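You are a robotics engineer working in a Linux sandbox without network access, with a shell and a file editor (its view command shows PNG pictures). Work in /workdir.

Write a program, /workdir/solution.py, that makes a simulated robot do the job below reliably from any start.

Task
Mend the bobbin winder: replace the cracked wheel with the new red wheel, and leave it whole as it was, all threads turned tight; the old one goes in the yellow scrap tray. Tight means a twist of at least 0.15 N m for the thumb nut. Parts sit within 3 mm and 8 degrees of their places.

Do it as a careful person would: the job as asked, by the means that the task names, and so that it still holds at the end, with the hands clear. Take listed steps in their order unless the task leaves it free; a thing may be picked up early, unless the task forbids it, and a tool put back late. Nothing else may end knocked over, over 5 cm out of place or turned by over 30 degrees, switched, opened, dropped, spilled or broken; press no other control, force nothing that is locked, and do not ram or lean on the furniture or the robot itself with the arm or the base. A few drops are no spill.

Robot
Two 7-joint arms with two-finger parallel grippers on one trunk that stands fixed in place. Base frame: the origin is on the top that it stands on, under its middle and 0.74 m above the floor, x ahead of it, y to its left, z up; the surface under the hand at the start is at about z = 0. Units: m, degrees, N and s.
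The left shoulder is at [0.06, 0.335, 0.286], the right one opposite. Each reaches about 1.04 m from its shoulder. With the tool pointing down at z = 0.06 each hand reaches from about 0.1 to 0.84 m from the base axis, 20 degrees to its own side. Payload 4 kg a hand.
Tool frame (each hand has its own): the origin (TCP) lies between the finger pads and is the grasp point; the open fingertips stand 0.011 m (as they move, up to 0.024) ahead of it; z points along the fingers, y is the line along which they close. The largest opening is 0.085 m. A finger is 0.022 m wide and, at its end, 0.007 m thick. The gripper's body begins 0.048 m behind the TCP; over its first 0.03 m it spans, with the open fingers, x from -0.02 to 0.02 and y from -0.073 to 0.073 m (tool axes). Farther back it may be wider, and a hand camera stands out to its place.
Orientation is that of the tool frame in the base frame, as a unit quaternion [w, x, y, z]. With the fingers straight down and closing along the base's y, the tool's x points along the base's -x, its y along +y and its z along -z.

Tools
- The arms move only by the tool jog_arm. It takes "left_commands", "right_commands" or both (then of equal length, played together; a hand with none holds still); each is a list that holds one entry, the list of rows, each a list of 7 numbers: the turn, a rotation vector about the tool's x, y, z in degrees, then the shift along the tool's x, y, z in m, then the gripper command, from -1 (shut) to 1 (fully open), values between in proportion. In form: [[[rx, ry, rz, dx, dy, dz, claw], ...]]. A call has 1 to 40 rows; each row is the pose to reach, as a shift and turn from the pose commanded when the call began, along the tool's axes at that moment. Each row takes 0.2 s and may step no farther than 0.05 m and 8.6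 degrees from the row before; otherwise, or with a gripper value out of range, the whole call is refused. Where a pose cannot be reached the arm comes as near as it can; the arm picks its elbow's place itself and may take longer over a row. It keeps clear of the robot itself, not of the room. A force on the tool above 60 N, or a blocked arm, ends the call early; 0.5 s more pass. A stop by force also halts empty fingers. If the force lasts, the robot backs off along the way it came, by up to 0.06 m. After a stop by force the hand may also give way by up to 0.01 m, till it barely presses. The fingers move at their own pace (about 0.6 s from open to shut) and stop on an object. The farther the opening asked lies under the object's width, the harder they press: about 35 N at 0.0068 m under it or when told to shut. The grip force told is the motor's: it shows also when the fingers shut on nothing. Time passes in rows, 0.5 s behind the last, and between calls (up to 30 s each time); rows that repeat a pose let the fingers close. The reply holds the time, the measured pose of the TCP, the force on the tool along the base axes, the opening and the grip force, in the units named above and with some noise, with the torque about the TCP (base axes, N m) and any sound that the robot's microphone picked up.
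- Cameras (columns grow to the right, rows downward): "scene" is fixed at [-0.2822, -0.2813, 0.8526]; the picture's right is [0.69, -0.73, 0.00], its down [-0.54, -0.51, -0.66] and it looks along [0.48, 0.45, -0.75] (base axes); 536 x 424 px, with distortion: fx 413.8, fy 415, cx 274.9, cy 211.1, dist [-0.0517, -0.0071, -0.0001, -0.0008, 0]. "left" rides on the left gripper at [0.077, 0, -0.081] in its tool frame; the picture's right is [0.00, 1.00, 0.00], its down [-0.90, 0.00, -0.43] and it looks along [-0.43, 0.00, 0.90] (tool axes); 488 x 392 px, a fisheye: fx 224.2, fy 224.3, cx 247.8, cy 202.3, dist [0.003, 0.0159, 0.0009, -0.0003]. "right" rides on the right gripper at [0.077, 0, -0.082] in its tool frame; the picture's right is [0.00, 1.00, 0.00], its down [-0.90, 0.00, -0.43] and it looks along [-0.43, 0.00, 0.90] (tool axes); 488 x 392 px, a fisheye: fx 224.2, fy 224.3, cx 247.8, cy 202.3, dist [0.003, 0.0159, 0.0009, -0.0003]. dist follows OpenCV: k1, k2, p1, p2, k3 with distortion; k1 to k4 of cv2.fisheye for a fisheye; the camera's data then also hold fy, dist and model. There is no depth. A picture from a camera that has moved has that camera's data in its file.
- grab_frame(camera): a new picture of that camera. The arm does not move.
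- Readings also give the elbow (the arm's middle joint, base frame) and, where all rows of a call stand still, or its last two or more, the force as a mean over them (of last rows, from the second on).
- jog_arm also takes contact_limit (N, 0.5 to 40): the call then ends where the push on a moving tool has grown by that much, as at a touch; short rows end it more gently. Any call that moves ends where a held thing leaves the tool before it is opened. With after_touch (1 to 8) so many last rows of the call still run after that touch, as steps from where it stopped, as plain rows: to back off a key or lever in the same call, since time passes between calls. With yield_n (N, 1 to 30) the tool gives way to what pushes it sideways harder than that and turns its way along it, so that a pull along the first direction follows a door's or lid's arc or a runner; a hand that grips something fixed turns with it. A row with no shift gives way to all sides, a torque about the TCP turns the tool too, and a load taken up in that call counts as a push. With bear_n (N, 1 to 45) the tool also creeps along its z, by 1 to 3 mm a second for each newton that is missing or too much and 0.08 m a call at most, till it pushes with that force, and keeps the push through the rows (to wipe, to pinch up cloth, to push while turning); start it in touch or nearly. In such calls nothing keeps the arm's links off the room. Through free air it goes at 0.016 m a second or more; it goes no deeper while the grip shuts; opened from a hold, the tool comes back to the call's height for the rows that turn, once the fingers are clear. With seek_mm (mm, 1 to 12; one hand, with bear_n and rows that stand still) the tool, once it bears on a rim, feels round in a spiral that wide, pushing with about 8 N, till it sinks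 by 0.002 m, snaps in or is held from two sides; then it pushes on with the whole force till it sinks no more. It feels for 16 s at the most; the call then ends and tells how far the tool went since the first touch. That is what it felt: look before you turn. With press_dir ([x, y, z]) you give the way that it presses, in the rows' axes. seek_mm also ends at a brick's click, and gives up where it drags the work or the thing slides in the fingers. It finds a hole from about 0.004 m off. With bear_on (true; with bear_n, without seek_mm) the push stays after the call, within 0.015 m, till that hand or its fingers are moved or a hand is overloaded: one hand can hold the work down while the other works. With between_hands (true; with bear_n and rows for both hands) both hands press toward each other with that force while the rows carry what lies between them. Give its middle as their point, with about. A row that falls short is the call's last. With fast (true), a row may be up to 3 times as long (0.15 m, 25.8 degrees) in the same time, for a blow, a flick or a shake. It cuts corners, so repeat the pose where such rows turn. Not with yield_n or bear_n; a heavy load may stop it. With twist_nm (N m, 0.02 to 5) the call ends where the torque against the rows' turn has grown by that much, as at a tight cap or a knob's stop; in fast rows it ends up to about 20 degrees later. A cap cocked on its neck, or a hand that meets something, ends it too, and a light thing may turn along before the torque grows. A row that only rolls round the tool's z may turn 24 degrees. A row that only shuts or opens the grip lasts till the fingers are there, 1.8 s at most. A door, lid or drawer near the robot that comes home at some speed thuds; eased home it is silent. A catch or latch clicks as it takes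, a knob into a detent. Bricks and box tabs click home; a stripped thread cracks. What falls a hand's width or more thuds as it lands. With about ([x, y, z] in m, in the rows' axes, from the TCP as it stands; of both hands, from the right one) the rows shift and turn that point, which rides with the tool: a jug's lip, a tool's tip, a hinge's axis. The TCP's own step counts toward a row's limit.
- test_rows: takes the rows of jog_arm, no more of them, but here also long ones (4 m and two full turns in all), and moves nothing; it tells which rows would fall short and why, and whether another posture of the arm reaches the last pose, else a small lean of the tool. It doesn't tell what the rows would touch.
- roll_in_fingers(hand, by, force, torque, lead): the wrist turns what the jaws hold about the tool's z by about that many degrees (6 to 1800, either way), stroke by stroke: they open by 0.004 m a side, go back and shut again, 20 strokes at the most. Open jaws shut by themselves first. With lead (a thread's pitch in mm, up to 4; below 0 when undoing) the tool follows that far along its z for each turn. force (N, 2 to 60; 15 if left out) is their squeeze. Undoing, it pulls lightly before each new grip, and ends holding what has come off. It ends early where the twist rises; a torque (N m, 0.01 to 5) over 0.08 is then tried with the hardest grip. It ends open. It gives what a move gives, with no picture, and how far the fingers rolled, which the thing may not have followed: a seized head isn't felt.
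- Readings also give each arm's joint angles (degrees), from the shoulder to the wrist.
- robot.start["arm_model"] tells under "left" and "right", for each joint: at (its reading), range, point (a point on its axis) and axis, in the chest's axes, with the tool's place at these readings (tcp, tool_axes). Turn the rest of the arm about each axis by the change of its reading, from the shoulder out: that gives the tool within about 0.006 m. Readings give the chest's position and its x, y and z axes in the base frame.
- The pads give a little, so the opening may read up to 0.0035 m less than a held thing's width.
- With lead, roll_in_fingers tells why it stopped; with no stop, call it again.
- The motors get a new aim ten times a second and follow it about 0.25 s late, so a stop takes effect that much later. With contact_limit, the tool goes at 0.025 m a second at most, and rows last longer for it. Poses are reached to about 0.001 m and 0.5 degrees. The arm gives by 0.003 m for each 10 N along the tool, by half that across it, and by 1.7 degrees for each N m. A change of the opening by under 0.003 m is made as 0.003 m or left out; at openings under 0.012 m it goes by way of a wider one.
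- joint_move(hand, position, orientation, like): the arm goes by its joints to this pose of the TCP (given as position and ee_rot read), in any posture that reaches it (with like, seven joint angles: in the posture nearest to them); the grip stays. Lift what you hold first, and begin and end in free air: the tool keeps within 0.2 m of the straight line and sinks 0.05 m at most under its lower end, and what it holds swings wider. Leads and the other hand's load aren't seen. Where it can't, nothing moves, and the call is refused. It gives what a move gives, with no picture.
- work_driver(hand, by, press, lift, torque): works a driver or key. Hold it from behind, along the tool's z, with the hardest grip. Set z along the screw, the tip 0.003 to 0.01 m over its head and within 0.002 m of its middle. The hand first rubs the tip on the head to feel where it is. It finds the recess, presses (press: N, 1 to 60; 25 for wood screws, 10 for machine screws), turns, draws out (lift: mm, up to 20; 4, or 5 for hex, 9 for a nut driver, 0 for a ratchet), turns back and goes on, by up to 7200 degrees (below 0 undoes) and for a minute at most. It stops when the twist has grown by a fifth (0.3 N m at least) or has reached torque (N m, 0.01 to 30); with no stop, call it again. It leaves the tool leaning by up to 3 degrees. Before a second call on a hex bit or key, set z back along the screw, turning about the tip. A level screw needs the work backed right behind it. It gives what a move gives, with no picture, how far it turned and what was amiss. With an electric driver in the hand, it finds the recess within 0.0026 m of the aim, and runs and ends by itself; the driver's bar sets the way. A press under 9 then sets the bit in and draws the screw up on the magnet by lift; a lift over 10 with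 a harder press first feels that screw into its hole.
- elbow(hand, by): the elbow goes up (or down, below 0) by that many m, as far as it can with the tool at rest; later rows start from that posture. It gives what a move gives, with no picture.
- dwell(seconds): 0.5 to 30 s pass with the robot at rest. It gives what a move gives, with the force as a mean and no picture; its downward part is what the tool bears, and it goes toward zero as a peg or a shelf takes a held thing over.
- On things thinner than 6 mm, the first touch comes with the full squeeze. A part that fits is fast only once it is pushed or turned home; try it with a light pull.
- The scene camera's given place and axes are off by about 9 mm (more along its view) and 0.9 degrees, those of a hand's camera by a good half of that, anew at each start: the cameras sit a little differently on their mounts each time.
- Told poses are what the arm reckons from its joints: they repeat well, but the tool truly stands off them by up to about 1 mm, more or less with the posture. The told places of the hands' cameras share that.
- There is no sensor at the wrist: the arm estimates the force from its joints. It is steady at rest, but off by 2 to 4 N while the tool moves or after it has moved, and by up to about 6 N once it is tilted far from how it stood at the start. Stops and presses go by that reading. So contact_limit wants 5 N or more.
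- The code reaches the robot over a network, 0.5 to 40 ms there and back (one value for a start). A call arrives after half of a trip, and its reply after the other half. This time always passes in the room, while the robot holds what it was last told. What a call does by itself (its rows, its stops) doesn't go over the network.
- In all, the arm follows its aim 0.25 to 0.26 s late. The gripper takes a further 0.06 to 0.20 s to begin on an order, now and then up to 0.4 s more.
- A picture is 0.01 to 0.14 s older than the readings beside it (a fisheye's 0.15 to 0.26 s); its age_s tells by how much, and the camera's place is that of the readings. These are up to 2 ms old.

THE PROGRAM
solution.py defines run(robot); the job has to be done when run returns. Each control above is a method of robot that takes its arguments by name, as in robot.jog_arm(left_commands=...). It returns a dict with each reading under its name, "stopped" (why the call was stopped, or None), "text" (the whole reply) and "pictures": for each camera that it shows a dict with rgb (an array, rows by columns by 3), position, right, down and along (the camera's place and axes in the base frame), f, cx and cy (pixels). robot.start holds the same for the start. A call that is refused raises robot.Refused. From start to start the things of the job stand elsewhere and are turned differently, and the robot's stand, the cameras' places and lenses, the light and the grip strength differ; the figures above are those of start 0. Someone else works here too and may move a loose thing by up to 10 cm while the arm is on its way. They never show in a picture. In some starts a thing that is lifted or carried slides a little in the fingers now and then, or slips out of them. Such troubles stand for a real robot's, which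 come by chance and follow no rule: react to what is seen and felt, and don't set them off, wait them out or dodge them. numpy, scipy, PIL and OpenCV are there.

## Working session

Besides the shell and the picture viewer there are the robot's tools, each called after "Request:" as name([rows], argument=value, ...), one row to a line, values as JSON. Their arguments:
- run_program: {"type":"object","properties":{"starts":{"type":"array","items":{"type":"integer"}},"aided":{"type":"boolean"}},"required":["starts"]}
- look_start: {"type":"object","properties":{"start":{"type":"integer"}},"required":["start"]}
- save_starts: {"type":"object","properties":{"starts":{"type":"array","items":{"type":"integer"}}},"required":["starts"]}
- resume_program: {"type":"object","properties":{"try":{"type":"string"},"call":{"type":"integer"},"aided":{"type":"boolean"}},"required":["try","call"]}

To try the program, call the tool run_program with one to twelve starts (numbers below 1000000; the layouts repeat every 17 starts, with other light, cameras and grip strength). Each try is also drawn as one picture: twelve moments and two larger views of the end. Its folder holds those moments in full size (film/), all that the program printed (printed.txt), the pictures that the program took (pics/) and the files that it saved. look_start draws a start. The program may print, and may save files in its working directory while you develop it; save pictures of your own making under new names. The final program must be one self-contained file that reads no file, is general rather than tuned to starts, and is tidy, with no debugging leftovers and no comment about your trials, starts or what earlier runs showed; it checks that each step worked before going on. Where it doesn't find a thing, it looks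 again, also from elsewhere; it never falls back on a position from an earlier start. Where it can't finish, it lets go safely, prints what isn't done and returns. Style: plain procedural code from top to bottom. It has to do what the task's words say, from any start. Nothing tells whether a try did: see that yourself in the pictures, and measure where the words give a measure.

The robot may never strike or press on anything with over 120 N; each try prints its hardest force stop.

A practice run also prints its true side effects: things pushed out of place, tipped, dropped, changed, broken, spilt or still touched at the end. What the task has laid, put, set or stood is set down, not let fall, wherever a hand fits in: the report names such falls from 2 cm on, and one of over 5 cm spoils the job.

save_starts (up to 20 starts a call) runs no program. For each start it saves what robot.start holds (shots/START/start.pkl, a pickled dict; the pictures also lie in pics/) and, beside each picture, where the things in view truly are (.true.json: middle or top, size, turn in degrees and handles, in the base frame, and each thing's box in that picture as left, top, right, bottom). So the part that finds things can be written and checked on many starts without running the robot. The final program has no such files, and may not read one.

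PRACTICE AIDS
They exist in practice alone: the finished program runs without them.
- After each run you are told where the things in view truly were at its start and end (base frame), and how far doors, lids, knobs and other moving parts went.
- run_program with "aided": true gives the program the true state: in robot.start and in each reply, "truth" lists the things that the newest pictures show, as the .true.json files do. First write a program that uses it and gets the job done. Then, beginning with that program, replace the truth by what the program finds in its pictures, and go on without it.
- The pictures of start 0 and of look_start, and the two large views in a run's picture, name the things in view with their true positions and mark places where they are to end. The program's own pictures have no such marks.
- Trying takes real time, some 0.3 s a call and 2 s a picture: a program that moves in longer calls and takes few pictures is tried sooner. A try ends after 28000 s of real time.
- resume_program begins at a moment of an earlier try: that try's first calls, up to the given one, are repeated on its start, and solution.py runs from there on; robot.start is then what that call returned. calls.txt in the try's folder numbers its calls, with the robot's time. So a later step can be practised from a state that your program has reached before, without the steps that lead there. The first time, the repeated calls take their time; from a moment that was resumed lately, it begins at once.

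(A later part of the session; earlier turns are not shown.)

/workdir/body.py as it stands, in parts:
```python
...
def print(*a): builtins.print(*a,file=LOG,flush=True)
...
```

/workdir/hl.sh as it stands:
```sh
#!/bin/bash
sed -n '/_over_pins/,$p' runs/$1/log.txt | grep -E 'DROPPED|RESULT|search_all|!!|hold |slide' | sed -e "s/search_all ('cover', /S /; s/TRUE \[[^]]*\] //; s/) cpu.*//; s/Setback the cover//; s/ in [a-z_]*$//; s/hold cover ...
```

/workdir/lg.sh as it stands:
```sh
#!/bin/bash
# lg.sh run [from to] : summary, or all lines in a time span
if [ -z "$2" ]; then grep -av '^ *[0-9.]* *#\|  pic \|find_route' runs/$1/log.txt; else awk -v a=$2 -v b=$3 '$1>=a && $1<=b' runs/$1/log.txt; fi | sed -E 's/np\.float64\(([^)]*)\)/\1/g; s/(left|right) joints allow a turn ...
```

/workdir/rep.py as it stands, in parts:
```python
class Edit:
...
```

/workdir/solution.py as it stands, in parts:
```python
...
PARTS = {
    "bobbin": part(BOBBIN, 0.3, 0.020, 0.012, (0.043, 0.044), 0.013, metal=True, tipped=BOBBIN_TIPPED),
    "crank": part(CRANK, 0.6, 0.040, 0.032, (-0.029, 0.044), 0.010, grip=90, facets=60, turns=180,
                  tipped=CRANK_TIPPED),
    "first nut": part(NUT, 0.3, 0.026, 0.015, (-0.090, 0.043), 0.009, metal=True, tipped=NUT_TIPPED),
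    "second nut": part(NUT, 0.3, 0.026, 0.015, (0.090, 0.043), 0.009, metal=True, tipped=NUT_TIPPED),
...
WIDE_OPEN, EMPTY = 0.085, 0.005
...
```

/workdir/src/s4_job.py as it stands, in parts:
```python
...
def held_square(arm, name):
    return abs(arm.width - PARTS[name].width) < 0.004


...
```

Request:
run_program(starts=[1,3,5,8], aided=true)

```text
start 1: the program ran to its end; ended at 2227 s after 1931 calls; force stops 0; side effects: winder nut1 on the floor; picture: runs/040_start1/film.png
truly, at the start (base frame, m): drive wheel middle [0.21, -0.231, 0.034], turned -45.0 degrees; red wheel middle [0.001, -0.168, 0.006], turned -28.0 degrees; winder cover middle [0.23, -0.252, 0.039], turned -45.0 degrees; crank wheel middle [0.21, -0.231, 0.06], turned -45.0 degrees; orange bobbin middle [0.261, -0.282, 0.05], turned -45.0 degrees; thumb nut middle [0.167, -0.188, 0.05], turned -45.0 degrees; thumb nut middle [0.294, -0.315, 0.05], turned -45.0 degrees; cracked wheel middle [0.242, -0.263, 0.02], turned -45.0 degrees; winder scrap top [0.421, -0.499, 0.004], turned -45.0 degrees; leaflet middle [0.413, -0.079, 0.133], turned -33.0 degrees; yellow scrap tray middle [0.421, -0.499, 0.013], turned -45.0 degrees
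truly, at the end (base frame, m): drive wheel middle [0.21, -0.231, 0.034], turned -45.0 degrees; winding spindle middle [0.261, -0.282, 0.035], turned -45.0 degrees; red wheel middle [0.001, -0.168, 0.006], turned -28.0 degrees; winder cover middle [0.23, -0.252, 0.039], turned -45.0 degrees; crank wheel middle [-0.006, -0.265, 0.016], turned -179.0 degrees; orange bobbin middle [0.35, -0.237, 0.006], turned -75.0 degrees; thumb nut middle [0.17, -0.102, 0.007], turned -104.0 degrees; thumb nut middle [0.06, -1.205, -0.727], turned 157.0 degrees; cracked wheel middle [0.242, -0.263, 0.02], turned -45.0 degrees; winder scrap top [0.421, -0.499, 0.004], turned -45.0 degrees; leaflet middle [0.414, -0.077, 0.133], turned -33.0 degrees; yellow scrap tray middle [0.421, -0.499, 0.013], turned -45.0 degrees
Setback: the second nut slipped out of the fingers.
Setback: the second nut was not between the fingers.
Setback: the second nut was not between the fingers.
Setback: the second nut was not between the fingers.
Setback: the second nut was not between the fingers.
Setback: the second nut was not between the fingers.
Setback: the second nut could not be brought within reach.
Setback: the second nut slipped out of the fingers.
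Setback: the second nut was not between the fingers.
Setback: the second nut was not between the fingers.
Stopped because the second nut was not between the fingers. Not done: take off the second nut; harness.

start 3: the program ran to its end; ended at 622 s after 339 calls; force stops 0; side effects: none; picture: runs/040_start3/film.png
truly, at the start (base frame, m): drive wheel middle [0.185, 0.188, 0.034], turned -90.0 degrees; winding spindle middle [0.185, 0.116, 0.035], turned -90.0 degrees; red wheel middle [0.003, 0.21, 0.006], turned 159.0 degrees; winder cover middle [0.185, 0.159, 0.039], turned -90.0 degrees; crank wheel middle [0.185, 0.188, 0.06], turned -90.0 degrees; orange bobbin middle [0.185, 0.116, 0.05], turned -90.0 degrees; thumb nut middle [0.185, 0.249, 0.05], turned -90.0 degrees; thumb nut middle [0.185, 0.069, 0.05], turned -90.0 degrees; cracked wheel middle [0.185, 0.143, 0.02], turned -90.0 degrees; winder scrap top [0.145, -0.15, 0.004], turned -90.0 degrees; leaflet middle [0.478, 0.202, 0.133], turned -80.0 degrees; yellow scrap tray middle [0.145, -0.15, 0.013], turned -90.0 degrees
truly, at the end (base frame, m): drive wheel middle [0.185, 0.188, 0.034], turned -90.0 degrees; winding spindle middle [0.185, 0.117, 0.035], turned -91.0 degrees; red wheel middle [0.003, 0.21, 0.006], turned 159.0 degrees; winder cover middle [0.29, 0.174, 0.005], turned -90.0 degrees; crank wheel middle [0.079, 0.188, 0.016], turned -45.0 degrees; orange bobbin middle [0.08, 0.13, 0.006], turned -75.0 degrees; thumb nut middle [0.23, 0.324, 0.007], turned -14.0 degrees; thumb nut middle [0.245, 0.009, 0.007], turned -36.0 degrees; cracked wheel middle [0.185, 0.143, 0.02], turned -90.0 degrees; winder scrap top [0.145, -0.15, 0.004], turned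 -90.0 degrees; leaflet middle [0.478, 0.202, 0.133], turned -80.0 degrees
Setback: the cover was not between the fingers.
Setback: the cover was not between the fingers.
Setback: the cover slipped out of the fingers.
The winder is mended and the cracked wheel is in the tray.

start 5: the program ran to its end; ended at 665 s after 404 calls; force stops 0; side effects: none; picture: runs/040_start5/film.png
truly, at the start (base frame, m): drive wheel middle [0.21, -0.231, 0.034], turned -45.0 degrees; red wheel middle [0.061, -0.168, 0.006], turned 33.0 degrees; winder cover middle [0.23, -0.252, 0.039], turned -45.0 degrees; crank wheel middle [0.21, -0.231, 0.06], turned -45.0 degrees; orange bobbin middle [0.261, -0.282, 0.05], turned -45.0 degrees; thumb nut middle [0.167, -0.188, 0.05], turned -45.0 degrees; thumb nut middle [0.294, -0.315, 0.05], turned -45.0 degrees; cracked wheel middle [0.242, -0.263, 0.02], turned -45.0 degrees; winder scrap top [0.386, -0.348, 0.004], turned 81.0 degrees; leaflet middle [0.414, -0.051, 0.133], turned -41.0 degrees; yellow scrap tray middle [0.386, -0.348, 0.013], turned 81.0 degrees
truly, at the end (base frame, m): drive wheel middle [0.21, -0.231, 0.034], turned -45.0 degrees; winding spindle middle [0.26, -0.282, 0.035], turned -45.0 degrees; red wheel middle [0.061, -0.168, 0.006], turned 33.0 degrees; winder cover middle [0.291, -0.162, 0.005], turned -45.0 degrees; crank wheel middle [0.14, -0.102, 0.016], turned -15.0 degrees; orange bobbin middle [0.172, -0.369, 0.006], turned -46.0 degrees; thumb nut middle [0.171, -0.042, 0.007], turned -119.0 degrees; thumb nut middle [0.426, -0.252, 0.007], turned -60.0 degrees; cracked wheel middle [0.242, -0.263, 0.02], turned -45.0 degrees; winder scrap top [0.386, -0.348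, 0.004], turned 81.0 degrees; leaflet middle [0.414, -0.051, 0.133], turned -41.0 degrees
Setback: the cover slipped out of the fingers.
The winder is mended and the cracked wheel is in the tray.

start 8: the program ran to its end; ended at 531 s after 318 calls; force stops 0; side effects: none; picture: runs/040_start8/film.png
truly, at the start (base frame, m): drive wheel middle [0.21, -0.231, 0.034], turned -45.0 degrees; red wheel middle [0.146, -0.084, 0.006], turned -178.0 degrees; winder cover middle [0.231, -0.252, 0.039], turned -45.0 degrees; crank wheel middle [0.21, -0.231, 0.06], turned -45.0 degrees; orange bobbin middle [0.261, -0.282, 0.05], turned -45.0 degrees; thumb nut middle [0.167, -0.188, 0.05], turned -45.0 degrees; thumb nut middle [0.294, -0.315, 0.05], turned -45.0 degrees; cracked wheel middle [0.242, -0.263, 0.02], turned -45.0 degrees; winder scrap top [0.421, -0.499, 0.004], turned -45.0 degrees; leaflet middle [0.447, -0.081, 0.133], turned -36.0 degrees; yellow scrap tray middle [0.421, -0.499, 0.013], turned -45.0 degrees
truly, at the end (base frame, m): drive wheel middle [0.21, -0.231, 0.034], turned -45.0 degrees; winding spindle middle [0.261, -0.282, 0.035], turned -45.0 degrees; red wheel middle [0.146, -0.084, 0.006], turned -178.0 degrees; winder cover middle [0.29, -0.176, 0.005], turned -45.0 degrees; crank wheel middle [0.065, -0.177, 0.016], turned -45.0 degrees; orange bobbin middle [0.158, -0.368, 0.006], turned -69.0 degrees; thumb nut middle [0.08, -0.116, 0.007], turned -119.0 degrees; thumb nut middle [0.44, -0.252, 0.007], turned -88.0 degrees; cracked wheel middle [0.242, -0.263, 0.02], turned -44.0 degrees; winder scrap top [0.421, -0.499, 0.004], turned -45.0 degrees; leaflet middle [0.447, -0.081, 0.133],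 turned -36.0 degrees; yellow scrap tray middle [0.421, -0.499, 0.013], turned -45.0 degrees
Setback: the second nut slipped out of the fingers.
Setback: the cover slipped out of the fingers.
The winder is mended and the cracked wheel is in the tray.
```

```bash
cd /workdir; grep -a "^ *[0-9.]* {'" runs/040_start1/log.txt | cut -c1-400; sed -n "/second nut',)/,\$p" runs/040_start1/log.txt | grep -aE 'search_all|!!|hold |slide|RESULT' | sed -e "s/search_all ('second nut', /S /; s/) cpu.*//; s/Setback the second nut//" | cut -c1-170 | head -80
```

```text
  33.9 {'winder': [0.2296, -0.2513, 0.0, -44.6], 'leaflet': [0.358, -0.1597, 0.0, -33.0], 'tray': [0.4195, -0.4953, 0.0, -48.0], 'red wheel': [0.0052, -0.1694, 0.0, 0.0]} reserved {'cracked wheel': [0.3946, -0.2963, 240.4161], 'cover': [0.0946, -0.1163, 255.4161]}
 318.8 hold second nut [ 1.2 -0.  26.4] pitch 0 -> 0   w 0.0253
 321.4 !!  slipped out of the fingers in follow
 336.4 S 0, [0.2355, -0.2836, 0.0458, 0.0], 0.04, 'TRUE [0.17, -0.102] z[0.0, 0.015] yaw -104.0 tilt 0 d=[65.5, -181.6]'
 348.2 S 0, [0.241, -0.2847, 0.0447, 0.0], 0.04, 'TRUE [0.17, -0.102] z[0.0, 0.015] yaw -104.0 tilt 0 d=[71.0, -182.7]'
 370.4 S 0, [0.2408, -0.2847, 0.0458, 0.0], 0.05, 'TRUE [0.17, -0.102] z[0.0, 0.015] yaw -104.0 tilt 0 d=[70.8, -182.7]'
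 391.5 S 0, [0.2347, -0.2831, 0.0437, 0.0], 0.04, 'TRUE [0.17, -0.102] z[0.0, 0.015] yaw -104.0 tilt 0 d=[64.7, -181.1]'
 442.9 S 90, [-0.0124, -0.1517, 0.0, -116.8], -0.07, 'TRUE [0.17, -0.102] z[0.0, 0.015] yaw -104.0 tilt 0 d=[-182.4, -49.7]') 
 457.3 !!  was not between the fingers in close_on
 467.8 S 0, [0.2361, -0.2819, 0.0502, 0.0], 0.04, 'TRUE [0.17, -0.102] z[0.0, 0.015] yaw -104.0 tilt 0 d=[66.1, -179.9]'
 484.1 S 90, [0.2556, -0.1502, 0.0, 137.9], 0.13, 'TRUE [0.17, -0.102] z[0.0, 0.015] yaw -104.0 tilt 0 d=[85.6, -48.2]') 
 505.7 S 90, [0.2358, -0.1345, 0.0, -30.4], 0.08, 'TRUE [0.17, -0.102] z[0.0, 0.015] yaw -104.0 tilt 0 d=[65.8, -32.5]') 
 527.1 S 90, [0.2383, -0.1311, 0.0, -35.8], 0.14, 'TRUE [0.17, -0.102] z[0.0, 0.015] yaw -104.0 tilt 0 d=[68.3, -29.1]') 
 548.5 S 90, [0.2346, -0.1383, 0.0, 0.0], 0.13, 'TRUE [0.17, -0.102] z[0.0, 0.015] yaw -104.0 tilt 0 d=[64.6, -36.3]') 
 562.7 hold second nut [-4.7  0.  17.1] pitch -16.0 -> 44 askew  w 0.0412
 594.8 S 90, [0.4465, -0.2607, 0.0, 40.7], 0.05, 'TRUE [0.17, -0.102] z[0.0, 0.015] yaw -104.0 tilt 0 d=[276.5, -158.7]') 
 602.8 S 90, [0.4418, -0.2473, 0.0, -18.9], 0.12, 'TRUE [0.17, -0.102] z[0.0, 0.015] yaw -104.0 tilt 0 d=[271.8, -145.3]') 
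 623.5 S 90, [0.448, -0.262, 0.0, 53.9], 0.1, 'TRUE [0.17, -0.102] z[0.0, 0.015] yaw -104.0 tilt 0 d=[278.0, -160.0]') 
 642.8 S 90, [0.4503, -0.263, 0.0, 60.3], 0.09, 'TRUE [0.17, -0.102] z[0.0, 0.015] yaw -104.0 tilt 0 d=[280.3, -161.0]') 
 663.6 S 90, [0.4469, -0.2598, 0.0, 42.6], 0.05, 'TRUE [0.17, -0.102] z[0.0, 0.015] yaw -104.0 tilt 0 d=[276.9, -157.8]') 
 672.3 !!  was not between the fingers in close_on
 682.5 S 90, [0.4774, -0.2591, 0.0, -79.0], 0.11, 'TRUE [0.17, -0.102] z[0.0, 0.015] yaw -104.0 tilt 0 d=[307.4, -157.1]') 
 694.8 S 90, [0.4724, -0.2777, 0.0, 76.1], 0.08, 'TRUE [0.17, -0.102] z[0.0, 0.015] yaw -104.0 tilt 0 d=[302.4, -175.7]') 
 715.1 S 90, [0.4706, -0.2662, 0.0, -25.4], 0.06, 'TRUE [0.17, -0.102] z[0.0, 0.015] yaw -104.0 tilt 0 d=[300.6, -164.2]') 
 734.9 S 90, [0.4731, -0.28, 0.0, 104.6], 0.07, 'TRUE [0.17, -0.102] z[0.0, 0.015] yaw -104.0 tilt 0 d=[303.1, -178.0]'
 756.4 S 90, [0.4705, -0.267, 0.0, -23.9], 0.09, 'TRUE [0.17, -0.102] z[0.0, 0.015] yaw -104.0 tilt 0 d=[300.5, -165.0]') 
 781.2 !!  was not between the fingers in close_on
 799.8 S 90, [0.4724, -0.2801, 0.0, -7.2], 0.1, 'TRUE [0.17, -0.102] z[0.0, 0.015] yaw -104.0 tilt 0 d=[302.4, -178.1]') 
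 807.0 S 90, [0.4725, -0.2783, 0.0, -15.3], 0.1, 'TRUE [0.17, -0.102] z[0.0, 0.015] yaw -104.0 tilt 0 d=[302.5, -176.3]') 
 828.7 S 90, [0.4957, -0.286, 0.0, -198.6], 0.03, 'TRUE [0.17, -0.102] z[0.0, 0.015] yaw -104.0 tilt 0 d=[325.7, -184.0]') 
 850.3 S 90, [0.4759, -0.2852, 0.0, 78.2], 0.08, 'TRUE [0.17, -0.102] z[0.0, 0.015] yaw -104.0 tilt 0 d=[305.9, -183.2]'
 874.1 S 90, [0.4732, -0.2807, 0.0, -6.7], 0.03, 'TRUE [0.17, -0.102] z[0.0, 0.015] yaw -104.0 tilt 0 d=[303.2, -178.7]'
 883.9 !!  was not between the fingers in close_on
 894.2 S 90, [0.494, -0.2891, 0.0, 72.5], 0.07, 'TRUE [0.17, -0.102] z[0.0, 0.015] yaw -104.0 tilt 0 d=[324.0, -187.1]') 
 902.5 S 90, [0.4945, -0.2843, 0.0, -25.4], 0.1, 'TRUE [0.17, -0.102] z[0.0, 0.015] yaw -104.0 tilt 0 d=[324.5, -182.3]') 
 928.3 S 90, [0.4941, -0.2858, 0.0, -21.8], 0.1, 'TRUE [0.17, -0.102] z[0.0, 0.015] yaw -104.0 tilt 0 d=[324.1, -183.8]') 
 948.6 S 90, [0.4936, -0.2864, 0.0, -5.4], 0.09, 'TRUE [0.17, -0.102] z[0.0, 0.015] yaw -104.0 tilt 0 d=[323.6, -184.4]') 
 971.7 S 90, [0.4933, -0.2872, 0.0, -11.5], 0.11, 'TRUE [0.17, -0.102] z[0.0, 0.015] yaw -104.0 tilt 0 d=[323.3, -185.2]') 
 981.2 !!  was not between the fingers in close_on
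 993.8 S 90, [0.5042, -0.2801, 0.0, -24.6], 0.06, 'TRUE [0.17, -0.102] z[0.0, 0.015] yaw -104.0 tilt 0 d=[334.2, -178.1]'
1001.8 S 90, [0.5037, -0.2821, 0.0, -12.1], 0.08, 'TRUE [0.17, -0.102] z[0.0, 0.015] yaw -104.0 tilt 0 d=[333.7, -180.1]') 
1026.4 S 90, [0.5058, -0.2881, 0.0, 73.9], 0.07, 'TRUE [0.17, -0.102] z[0.0, 0.015] yaw -104.0 tilt 0 d=[335.8, -186.1]'
1049.0 S 90, [0.5038, -0.2838, 0.0, -2.9], 0.06, 'TRUE [0.17, -0.102] z[0.0, 0.015] yaw -104.0 tilt 0 d=[333.8, -181.8]'
1070.4 S 90, [0.5037, -0.2844, 0.0, -6.4], 0.14, 'TRUE [0.17, -0.102] z[0.0, 0.015] yaw -104.0 tilt 0 d=[333.7, -182.4]') 
1080.7 hold second nut [ 3.3  0.  19.9] pitch 32.0 -> 50 askew  w 0.038
1122.0 S 90, [0.0323, -0.0875, 0.0, 48.6], 0.1, 'TRUE [0.17, -0.102] z[0.0, 0.015] yaw -104.0 tilt 0 d=[-137.7, 14.5]') 
1133.5 S 90, [0.0553, -0.0802, 0.0, -185.0], 0.19, 'TRUE [0.17, -0.102] z[0.0, 0.015] yaw -104.0 tilt 0 d=[-114.7, 21.8]') 
1155.5 S 90, [0.0533, -0.0827, 0.0, 106.8], 0.14, 'TRUE [0.17, -0.102] z[0.0, 0.015] yaw -104.0 tilt 0 d=[-116.7, 19.3]') 
1189.6 S 90, [0.0562, -0.0829, 0.0, 162.5], 0.23, 'TRUE [0.17, -0.102] z[0.0, 0.015] yaw -104.0 tilt 0 d=[-113.8, 19.1]') 
1199.9 hold second nut [-2.5  0.  15.8] pitch 16.0 -> 50 askew  w 0.0412
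1231.4 S 90, [0.0212, -0.1108, 0.0, -152.8], 0.11, 'TRUE [0.17, -0.102] z[0.0, 0.015] yaw -104.0 tilt 0 d=[-148.8, -8.8]') 
1245.2 S 90, [0.0028, -0.1266, 0.0, 59.9], 0.12, 'TRUE [0.17, -0.102] z[0.0, 0.015] yaw -104.0 tilt 0 d=[-167.2, -24.6]') 
1272.8 S 90, [0.0021, -0.126, 0.0, 62.1], 0.12, 'TRUE [0.17, -0.102] z[0.0, 0.015] yaw -104.0 tilt 0 d=[-167.9, -24.0]') 
1305.9 S 90, [0.0035, -0.1263, 0.0, 55.6], 0.08, 'TRUE [0.17, -0.102] z[0.0, 0.015] yaw -104.0 tilt 0 d=[-166.5, -24.3]') 
1335.3 S 90, [-0.0003, -0.1238, 0.0, 39.3], 0.1, 'TRUE [0.17, -0.102] z[0.0, 0.015] yaw -104.0 tilt 0 d=[-170.3, -21.8]') 
1344.4 hold second nut [ 4.9 -0.  13.7] pitch 0.0 -> -32 askew  w 0.0405
1371.5 S 90, [0.0319, -0.1027, 0.0, 64.2], 0.15, 'TRUE [0.17, -0.102] z[0.0, 0.015] yaw -104.0 tilt 0 d=[-138.1, -0.7]') 
1387.8 S 90, [0.0314, -0.1024, 0.0, 47.1], 0.14, 'TRUE [0.17, -0.102] z[0.0, 0.015] yaw -104.0 tilt 0 d=[-138.6, -0.4]') 
1416.1 S 90, [0.0314, -0.1017, 0.0, 45.0], 0.08, 'TRUE [0.17, -0.102] z[0.0, 0.015] yaw -104.0 tilt 0 d=[-138.6, 0.3]') 
1445.4 S 90, [0.033, -0.1033, 0.0, 54.2], 0.09, 'TRUE [0.17, -0.102] z[0.0, 0.015] yaw -104.0 tilt 0 d=[-137.0, -1.3]') 
1470.2 S 90, [0.0528, -0.0929, 0.0, 182.9], 0.15, 'TRUE [0.17, -0.102] z[0.0, 0.015] yaw -104.0 tilt 0 d=[-117.2, 9.1]') 
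1482.7 hold second nut [-5.2 -0.  13.5] pitch 0.0 -> -32 askew  w 0.0407
1513.6 S 90, [0.0304, -0.1, 0.0, 59.3], 0.14, 'TRUE [0.17, -0.102] z[0.0, 0.015] yaw -104.0 tilt 0 d=[-139.6, 2.0]') 
1526.4 S 90, [0.0291, -0.0992, 0.0, 47.1], 0.13, 'TRUE [0.17, -0.102] z[0.0, 0.015] yaw -104.0 tilt 0 d=[-140.9, 2.8]') 
1558.2 S 90, [0.0337, -0.0988, 0.0, 131.8], 0.12, 'TRUE [0.17, -0.102] z[0.0, 0.015] yaw -104.0 tilt 0 d=[-136.3, 3.2]') 
1585.8 S 90, [0.0509, -0.0857, 0.0, -170.7], 0.13, 'TRUE [0.17, -0.102] z[0.0, 0.015] yaw -104.0 tilt 0 d=[-119.1, 16.3]') 
1614.2 S 90, [0.0287, -0.0982, 0.0, 46.4], 0.09, 'TRUE [0.17, -0.102] z[0.0, 0.015] yaw -104.0 tilt 0 d=[-141.3, 3.8]') 
1624.4 hold second nut [-4.8 -0.  14.1] pitch 0.0 -> -32 askew  w 0.0407
1653.4 S 90, [0.0344, -0.0981, 0.0, 48.2], 0.13, 'TRUE [0.17, -0.102] z[0.0, 0.015] yaw -104.0 tilt 0 d=[-135.6, 3.9]') 
1667.0 S 90, [0.0561, -0.0888, 0.0, 182.9], 0.16, 'TRUE [0.17, -0.102] z[0.0, 0.015] yaw -104.0 tilt 0 d=[-113.9, 13.2]') 
1692.6 S 90, [0.0565, -0.0881, 0.0, 183.6], 0.19, 'TRUE [0.17, -0.102] z[0.0, 0.015] yaw -104.0 tilt 0 d=[-113.5, 13.9]') 
1722.7 S 90, [0.0355, -0.0976, 0.0, 50.7], 0.07, 'TRUE [0.17, -0.102] z[0.0, 0.015] yaw -104.0 tilt 0 d=[-134.5, 4.4]'
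1753.1 S 90, [0.0319, -0.0965, 0.0, 44.3], 0.11, 'TRUE [0.17, -0.102] z[0.0, 0.015] yaw -104.0 tilt 0 d=[-138.1, 5.5]') 
1765.1 hold second nut [ 4.7 -0.  18.6] pitch 24.0 -> 50 askew  w 0.04
1768.1 !!  slipped out of the fingers in follow
1788.7 S 90, [0.0398, -0.1018, 0.0, -103.3], 0.11, 'TRUE [0.17, -0.102] z[0.0, 0.015] yaw -104.0 tilt 0 d=[-130.2, 0.2]') 
1813.0 S 90, [0.0424, -0.1023, 0.0, -112.2], 0.11, 'TRUE [0.17, -0.102] z[0.0, 0.015] yaw -104.0 tilt 0 d=[-127.6, -0.3]') 
1842.6 S 90, [0.0297, -0.1233, 0.0, 49.3], 0.11, 'TRUE [0.17, -0.102] z[0.0, 0.015] yaw -104.0 tilt 0 d=[-140.3, -21.3]') 
1880.8 S 90, [0.028, -0.1214, 0.0, 37.2], 0.14, 'TRUE [0.17, -0.102] z[0.0, 0.015] yaw -104.0 tilt 0 d=[-142.0, -19.4]') 
1917.5 S 90, [0.0261, -0.1173, 0.0, -70.4], 0.08, 'TRUE [0.17, -0.102] z[0.0, 0.015] yaw -104.0 tilt 0 d=[-143.9, -15.3]') 
1934.2 hold second nut [ 2.5  0.  13.7] pitch 0.0 -> 50 askew  w 0.0407
```

View /workdir/runs/040_start1/film.png

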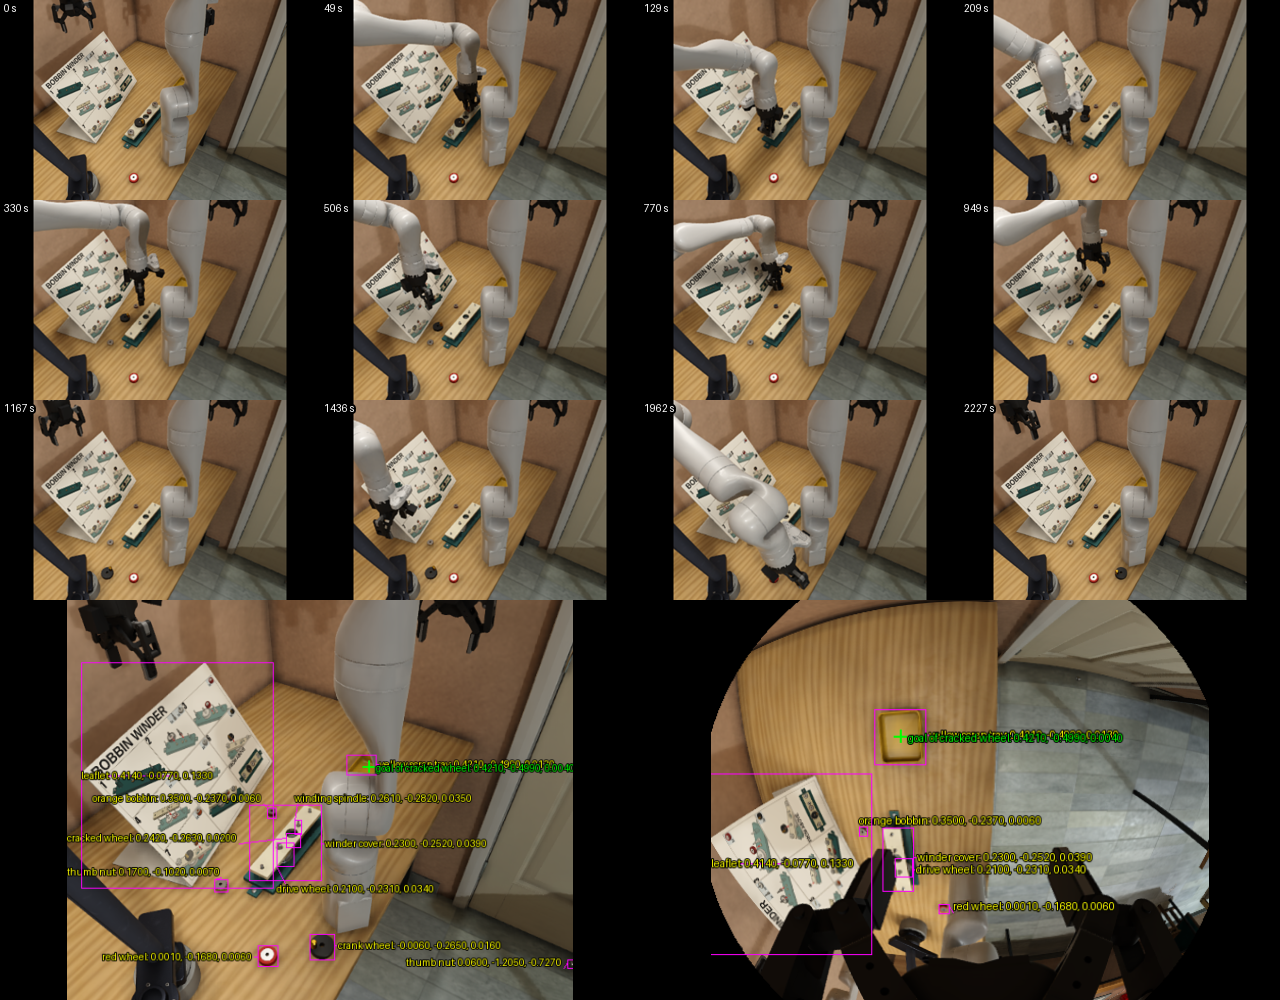

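```bash
cd /workdir && W=200 ./lg.sh 040_start1 305 337 | sed 's/ J\[.*//' | cut -c1-190; grep -a 'real ' runs/040_start*/log.txt | grep -a 'end real'; for s in 3 5 8; do echo "== $s"; ./hl.sh 040_start$s; done | cut -c1-130
```

```text
 306.5   #140 l jog 12  [0.2944, -0.3143, 0.0755, 215.0, -0.0] w 0.0361 0.1 F [0.3, -1.2, -1.0] el [0.28, -0.0, 0.42] 
 309.9   #141 l jog 12  [0.2922, -0.3155, 0.0759, 5.2, -0.1] w 0.0253 37.9 F [-1.3, -0.4, -1.0] el [0.11, -0.06, 0.43] 
 313.1   #142 l jog 12  [0.2942, -0.3144, 0.0761, 214.7, 0.2] w 0.0363 0.1 F [-0.8, -0.6, -1.7] el [0.28, -0.0, 0.42] 
 316.5   #143 l jog 12  [0.2933, -0.3152, 0.0754, 5.3, -0.0] w 0.0253 38.2 F [0.6, -3.0, -0.4] el [0.11, -0.06, 0.43] 
 318.8   #144 l jog 9 {'contact_limit': 7} [0.2926, -0.3153, 0.0858, 5.6, 0.0] w 0.0253 37.4 F [-2.3, 1.4, 0.2] el [0.11, -0.06, 0.43] 
 318.8 lifts_off True {'second nut': 2254.523229658047} 
 318.8 hold second nut [ 1.2 -0.  26.4] pitch 0 -> 0   w 0.0253
 319.8   #145 l jog 2  [0.2926, -0.3154, 0.0914, 5.6, 0.0] w 0.0253 38.2 F [-0.5, 0.6, -0.7] el [0.11, -0.06, 0.44] 
 319.8 find_route [[0.238, -0.331, 0.107, 14.0, -0.0], [0.198, -0.342, 0.061, 15.4, 0.0]] 
 321.4   #147 l jog 4  [0.2378, -0.3312, 0.1072, 14.1, 0.1] w 0.0 28.2 F [-0.8, -1.7, -0.7] el [0.08, -0.06, 0.44] STOP row 4 : the held thing left the toolJ[260.0, -100.0]
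 321.4 !! Setback the second nut slipped out of the fingers in follow
 322.5   #148 l jog 1  [0.2377, -0.3312, 0.107, 14.0, 0.1] w 0.012 0.0 F [-1.0, -1.5, 0.8] el [0.08, -0.06, 0.44] 
 324.2   #149 l elb 0 {'by': 0.3} [0.2376, -0.3314, 0.1073, 14.0, 0.1] w 0.012 0.1 F [-1.7, -0.6, -1.4] el [0.12, -0.04, 0.47]  left hand out of reach, approached as far as the arm can: row 
 325.1   #150 l jog 2  [0.2385, -0.3313, 0.1199, 14.1, 0.1] w 0.012 0.1 F [-1.9, -1.4, -1.6] el [0.12, -0.04, 0.47] 
 328.4   #152 l jog 9  [0.2517, -0.2911, 0.1332, -40.6, 0.3] w 0.0849 0.1 F [-0.3, -2.7, -0.1] el [0.14, -0.01, 0.52] 
 330.5   #153 l jog 8  [0.2656, -0.2508, 0.1475, 264.8, 0.2] w 0.0849 0.0 F [0.2, -3.0, 1.5] el [0.16, 0.03, 0.56] 
 332.6   #154 l jog 8  [0.2785, -0.2106, 0.1604, 209.9, 0.1] w 0.0849 0.1 F [0.3, -1.9, 0.5] el [0.2, 0.07, 0.59] 
 332.6 approach left [0.279, -0.2108, 0.16, 210.0, 0.0] 
 332.6   pic 155 left
 334.5   #157 l jog 5  [0.2386, -0.3313, 0.1594, 240.0, -0.1] w 0.0849 0.0 F [-0.7, -0.8, -0.8] el [0.17, -0.03, 0.48] 
 334.5 approach left [0.239, -0.3308, 0.16, 240.0, 0.0] 
 334.5   pic 158 left
 336.4   #160 l jog 5  [0.3185, -0.2506, 0.1599, -89.9, 0.0] w 0.0849 0.0 F [-0.9, -0.7, -0.7] el [0.19, 0.03, 0.55] 
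 336.4 approach left [0.319, -0.2508, 0.16, 270.0, 0.0] 
 336.4   pic 161 left
 336.4 search_table ('second nut', 0, [0.1002, -0.4509, 0.0, 0.0], -0.24, 'TRUE [0.17, -0.102] z[0.0, 0.015] yaw -104.0 tilt 0 d=[-69.8, -348.9]') 
 336.4 search_table ('second nut', 90, [0.0906, -0.4446, 0.0, 45.0], -0.1, 'TRUE [0.17, -0.102] z[0.0, 0.015] yaw -104.0 tilt 0 d=[-79.4, -342.6]') 
 336.4 search_heaps ('second nut', [0.2355, -0.2836, 0.0458, 0.0], 0.04, '.015] yaw -104.0 tilt 0 d=[65.5, -181.6]') 
 336.4 search_all ('second nut', 0, [0.2355, -0.2836, 0.0458, 0.0], 0.04, 'TRUE [0.17, -0.102] z[0.0, 0.015] yaw -104.0 tilt 0 d=[65.5, -181.6]') cpu 1.0
 336.4 search_table ('second nut', 0, [0.5856, -0.2306, 0.0, 0.0], -0.18, 'TRUE [0.17, -0.102] z[0.0, 0.015] yaw -104.0 tilt 0 d=[415.6, -128.6]') 
runs/040_start1/log.txt:2227.2 end real 3261
runs/040_start3/log.txt: 621.8 end real 945
runs/040_start5/log.txt: 665.4 end real 992
runs/040_start8/log.txt: 531.4 end real 779
== 3
 335.9 H [ 0.2  0.  24.7] p0   w 0.0441
 345.1 DROPPED [0.1829, 0.1557, 0.026, 270.6]
 351.9 S 50, [0.1793, 0.1559, 0.0308, -90.0], 0.24, 'z[0.032, 0.075] yaw -90.0 tilt 54 d=[0.3, -3.1]'
 388.8 H [-0.2 22.  24.2] p0 askew edgewise w 0.0097
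 421.4 S 0, [0.314, 0.1298, 0.0, -88.6], 0.51, 'z[0.0, 0.009] yaw -89.0 tilt 0 d=[-1.0, -0.2]'
 430.9 H [-0.1 -0.  24.5] p0   w 0.0441
 440.1 RESULT 0 z[0.0, 0.009] yaw -90.0 tilt 0 d=[-106.0, -1.1]
 446.1 H [ 0.   0.  24.6] p0   w 0.0441
 453.8 DROPPED [0.198, 0.1471, 0.026, -87.1]
 460.4 S 0, [0.2644, 0.1441, 0.0, -91.7], 0.47, 'z[0.0, 0.009] yaw -92.0 tilt 180 d=[-0.6, -1.9]'
 471.1 H [-0.4 -0.  24.9] p0   w 0.0441
 481.2 RESULT 0 z[0.0, 0.009] yaw -90.0 tilt 180 d=[-105.0, -2.1]
 486.9 H [-0.1 -0.  25.2] p0   w 0.0441
 495.9 DROPPED [0.1875, 0.1543, 0.026, 267.2]
 501.7 S 40, [0.23, 0.1648, 0.0, 86.3], 0.23, 'z[0.0, 0.034] yaw -94.0 tilt 143 d=[-1.0, -1.2]'
 540.1 !!  was not between the fingers
 550.5 S 0, [0.2556, 0.1598, 0.0061, -100.1], 0.49, 'z[0.0, 0.022] yaw -100.0 tilt 171 d=[-0.4, -1.2]'
 563.4 !!  was not between the fingers
 574.6 S 0, [0.2734, 0.1579, 0.0, -105.0], 0.52, 'z[0.0, 0.009] yaw -105.0 tilt 180 d=[-1.6, -1.1]'
 584.0 H [-0.1  0.  24.6] p0   w 0.0441
 585.3 !!  slipped out of the fingers
 596.0 S 0, [0.2715, 0.1578, 0.0005, -104.4], 0.51, 'z[0.0, 0.009] yaw -104.0 tilt 180 d=[-0.5, -1.2]'
 607.7 H [-21.6   0.   25.1] p0   w 0.0441
 617.0 RESULT 3 z[0.0, 0.009] yaw -90.0 tilt 180 d=[-105.0, -16.1]
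== 5
 341.1 H [-0.1  0.  25.1] p0   w 0.044
 350.4 DROPPED [0.2353, -0.2602, 0.026, -45.2]
 358.5 S 0, [0.1902, -0.3081, 0.0002, -46.8], 0.49, 'z[0.0, 0.009] yaw -47.0 tilt 0 d=[1.2, -0.1]'
 366.3 best_slide [-0.018 -0.017] 
 375.9 slide_clear True 
 382.5 S 0, [0.1898, -0.3072, 0.0, -46.6], 0.48, 'z[0.0, 0.009] yaw -47.0 tilt 0 d=[0.8, -0.2]'
 390.6 best_slide [-0.018 -0.017] 
 402.0 slide_clear True 
 414.2 S 0, [0.1728, -0.3249, 0.0, -46.0], 0.48, 'z[0.0, 0.009] yaw -46.0 tilt 0 d=[0.8, -0.9]'
 425.8 H [ 1.7  0.  26.1] p-8   w 0.044
 444.2 H [ 0.1 -0.  24.8] p0   w 0.044
 453.4 RESULT 0 z[0.0, 0.009] yaw -45.0 tilt 0 d=[-60.3, -90.2]
 459.5 H [ 0.1 -0.  24.9] p0   w 0.044
 468.6 DROPPED [0.2246, -0.2563, 0.026, -44.8]
 474.9 S 0, [0.1842, -0.3012, 0.0, -43.8], 0.47, 'z[0.0, 0.009] yaw -44.0 tilt 180 d=[1.2, -0.2]'
 482.9 best_slide [-0.012 -0.022] 
 494.9 slide_clear True 
 504.3 S 0, [0.174, -0.3202, 0.0, -50.1], 0.48, 'z[0.0, 0.009] yaw -50.0 tilt 180 d=[-0.0, -0.2]'
 517.7 H [ 1.8  0.  26.5] p-8   w 0.044
 536.1 H [ 0.  -0.  24.4] p0   w 0.044
 545.1 RESULT 0 z[0.0, 0.009] yaw -45.0 tilt 180 d=[-60.3, -90.2]
 551.2 H [ 0.1 -0.  25.5] p0   w 0.044
 560.5 DROPPED [0.2205, -0.2449, 0.026, -44.9]
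 567.7 S 0, [0.1869, -0.2865, 0.0039, -44.5], 0.41, 'z[0.0, 0.023] yaw -44.0 tilt 163 d=[0.9, -1.5]'
 582.8 H [-50.1 -22.   59.9] p-24 askew edgewise w 0.0289
 585.1 !!  slipped out of the fingers
 600.6 S 0, [0.1737, -0.2958, 0.0007, -48.5], 0.49, 'z[0.0, 0.009] yaw -48.0 tilt 180 d=[0.7, -0.8]'
 611.3 H [-84.3  -0.   25.5] p0 askew  w 0.044
 642.3 S 0, [0.2911, -0.1614, 0.0, -44.9], 0.48, 'z[0.0, 0.009] yaw -45.0 tilt 180 d=[1.1, -0.4]'
 651.7 H [-0.2  0.  24.9] p0   w 0.044
 660.7 RESULT 1 z[0.0, 0.009] yaw -45.0 tilt 180 d=[-60.3, -90.2]
== 8
 368.8 H [-0.1  0.  25.2] p0   w 0.0441
 377.7 DROPPED [0.2323, -0.2466, 0.026, -43.1]
 384.6 S 0, [0.2765, -0.2129, 0.004, -44.5], 0.36, 'z[0.0, 0.021] yaw -45.0 tilt 16 d=[0.5, 1.1]'
 400.5 H [ -0.3 -22.   31.2] p0 askew edgewise w 0.0283
 401.5 !!  slipped out of the fingers
 416.9 S 0, [0.2897, -0.199, 0.0, -43.2], 0.49, 'z[0.0, 0.009] yaw -44.0 tilt 0 d=[-0.3, 1.0]'
 428.2 H [ 0.2 -0.  25.2] p0   w 0.0441
 437.2 RESULT 1 z[0.0, 0.009] yaw -45.0 tilt 0 d=[-60.3, -73.5]
 443.2 H [ 0.  0. 25.] p0   w 0.0441
 451.7 DROPPED [0.2391, -0.2498, 0.026, -46.1]
 460.8 S 0, [0.2932, -0.1918, 0.0, -39.6], 0.49, 'z[0.0, 0.009] yaw -40.0 tilt 180 d=[0.2, 0.2]'
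 471.2 H [-0.1  0.  25.1] p0   w 0.0441
 480.1 RESULT 0 z[0.0, 0.009] yaw -45.0 tilt 180 d=[-60.3, -74.5]
 486.1 H [-0.1  0.  24.9] p0   w 0.0441
 495.2 DROPPED [0.2209, -0.2517, 0.026, -45.5]
 502.0 S 0, [0.1661, -0.2938, 0.0, -51.2], 0.48, 'z[0.0, 0.009] yaw -52.0 tilt 0 d=[0.1, 0.2]'
 514.7 H [-42.7  -0.   24.6] p0   w 0.0441
 526.9 RESULT 0 z[0.0, 0.009] yaw -45.0 tilt 0 d=[-60.3, -75.5]
```

```bash
cd /workdir && cat > /tmp/e3.py <<'E'
from rep import Edit
e=Edit('s4_job.py')
e('''    if arm.opening or not (arm.width > EMPTY if name in job.lost else held_square(arm, name)):
''','''    plausible = EMPTY < arm.width < PARTS[name].width + 0.01 if name in job.lost else held_square(arm, name)
    if arm.opening or not plausible:
''')
E
PYTHONPATH=. python3 /tmp/e3.py; ./build.sh final; awk 'length>120{print FILENAME": "FNR": "length}' solution.py; python3 -m pyflakes solution.py 2>&1 | head; python3 - <<'E'
import ast,re
s=open('/workdir/solution.py').read(); t=ast.parse(s)
names=[n.name for n in t.body if isinstance(n,(ast.FunctionDef,ast.ClassDef))]
for n in t.body:
    if isinstance(n,ast.Assign):
        names+=[x.id for a in n.targets for x in ast.walk(a) if isinstance(x,ast.Name)]
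print([n for n in names if len(re.findall(r'\b'+n+r'\b',s))<2])
for f in ast.walk(t):
    if isinstance(f,ast.FunctionDef):
        loads={x.id for x in ast.walk(f) if isinstance(x,ast.Name) and isinstance(x.ctx,ast.Load)}
        st={x.id for x in ast.walk(f) if isinstance(x,ast.Name) and isinstance(x.ctx,ast.Store)}|{a.arg for a in f.args.args}
        u=st-loads-{'_'}
        if u: print(f.name,u)
E
grep -n 'open(\|truth\|_log\|pickle' solution.py; python3 fake.py 1:2 7:3 | cut -c1-120
```

```text
1655 solution.py
python3.13: No module named pyflakes
[]
1 2 OK t 685 cpu 5/14 pics 26 gap (0.0025, 'scrap', [0.421, -0.499, 0.029, 15.0, -0.0]) downs ['lbob', 'lcra', 'lfir', '
7 3 OK t 752 cpu 6/17 pics 35 gap (0.0002, 'put_back', [0.117, -0.176, 0.027, -24.157, -0.0]) downs ['lbob', 'lcra', 'lf
```

```bash
cd /workdir && cp solution.py final_v10.py && rm -rf src_v10 && cp -r src src_v10 && md5sum solution.py && python3 -c "print([s%17 for s in range(3013,3025)])"
```

```text
ab91f8b49d2e18d475e48ccd373bd817  solution.py
[4, 5, 6, 7, 8, 9, 10, 11, 12, 13, 14, 15]
```

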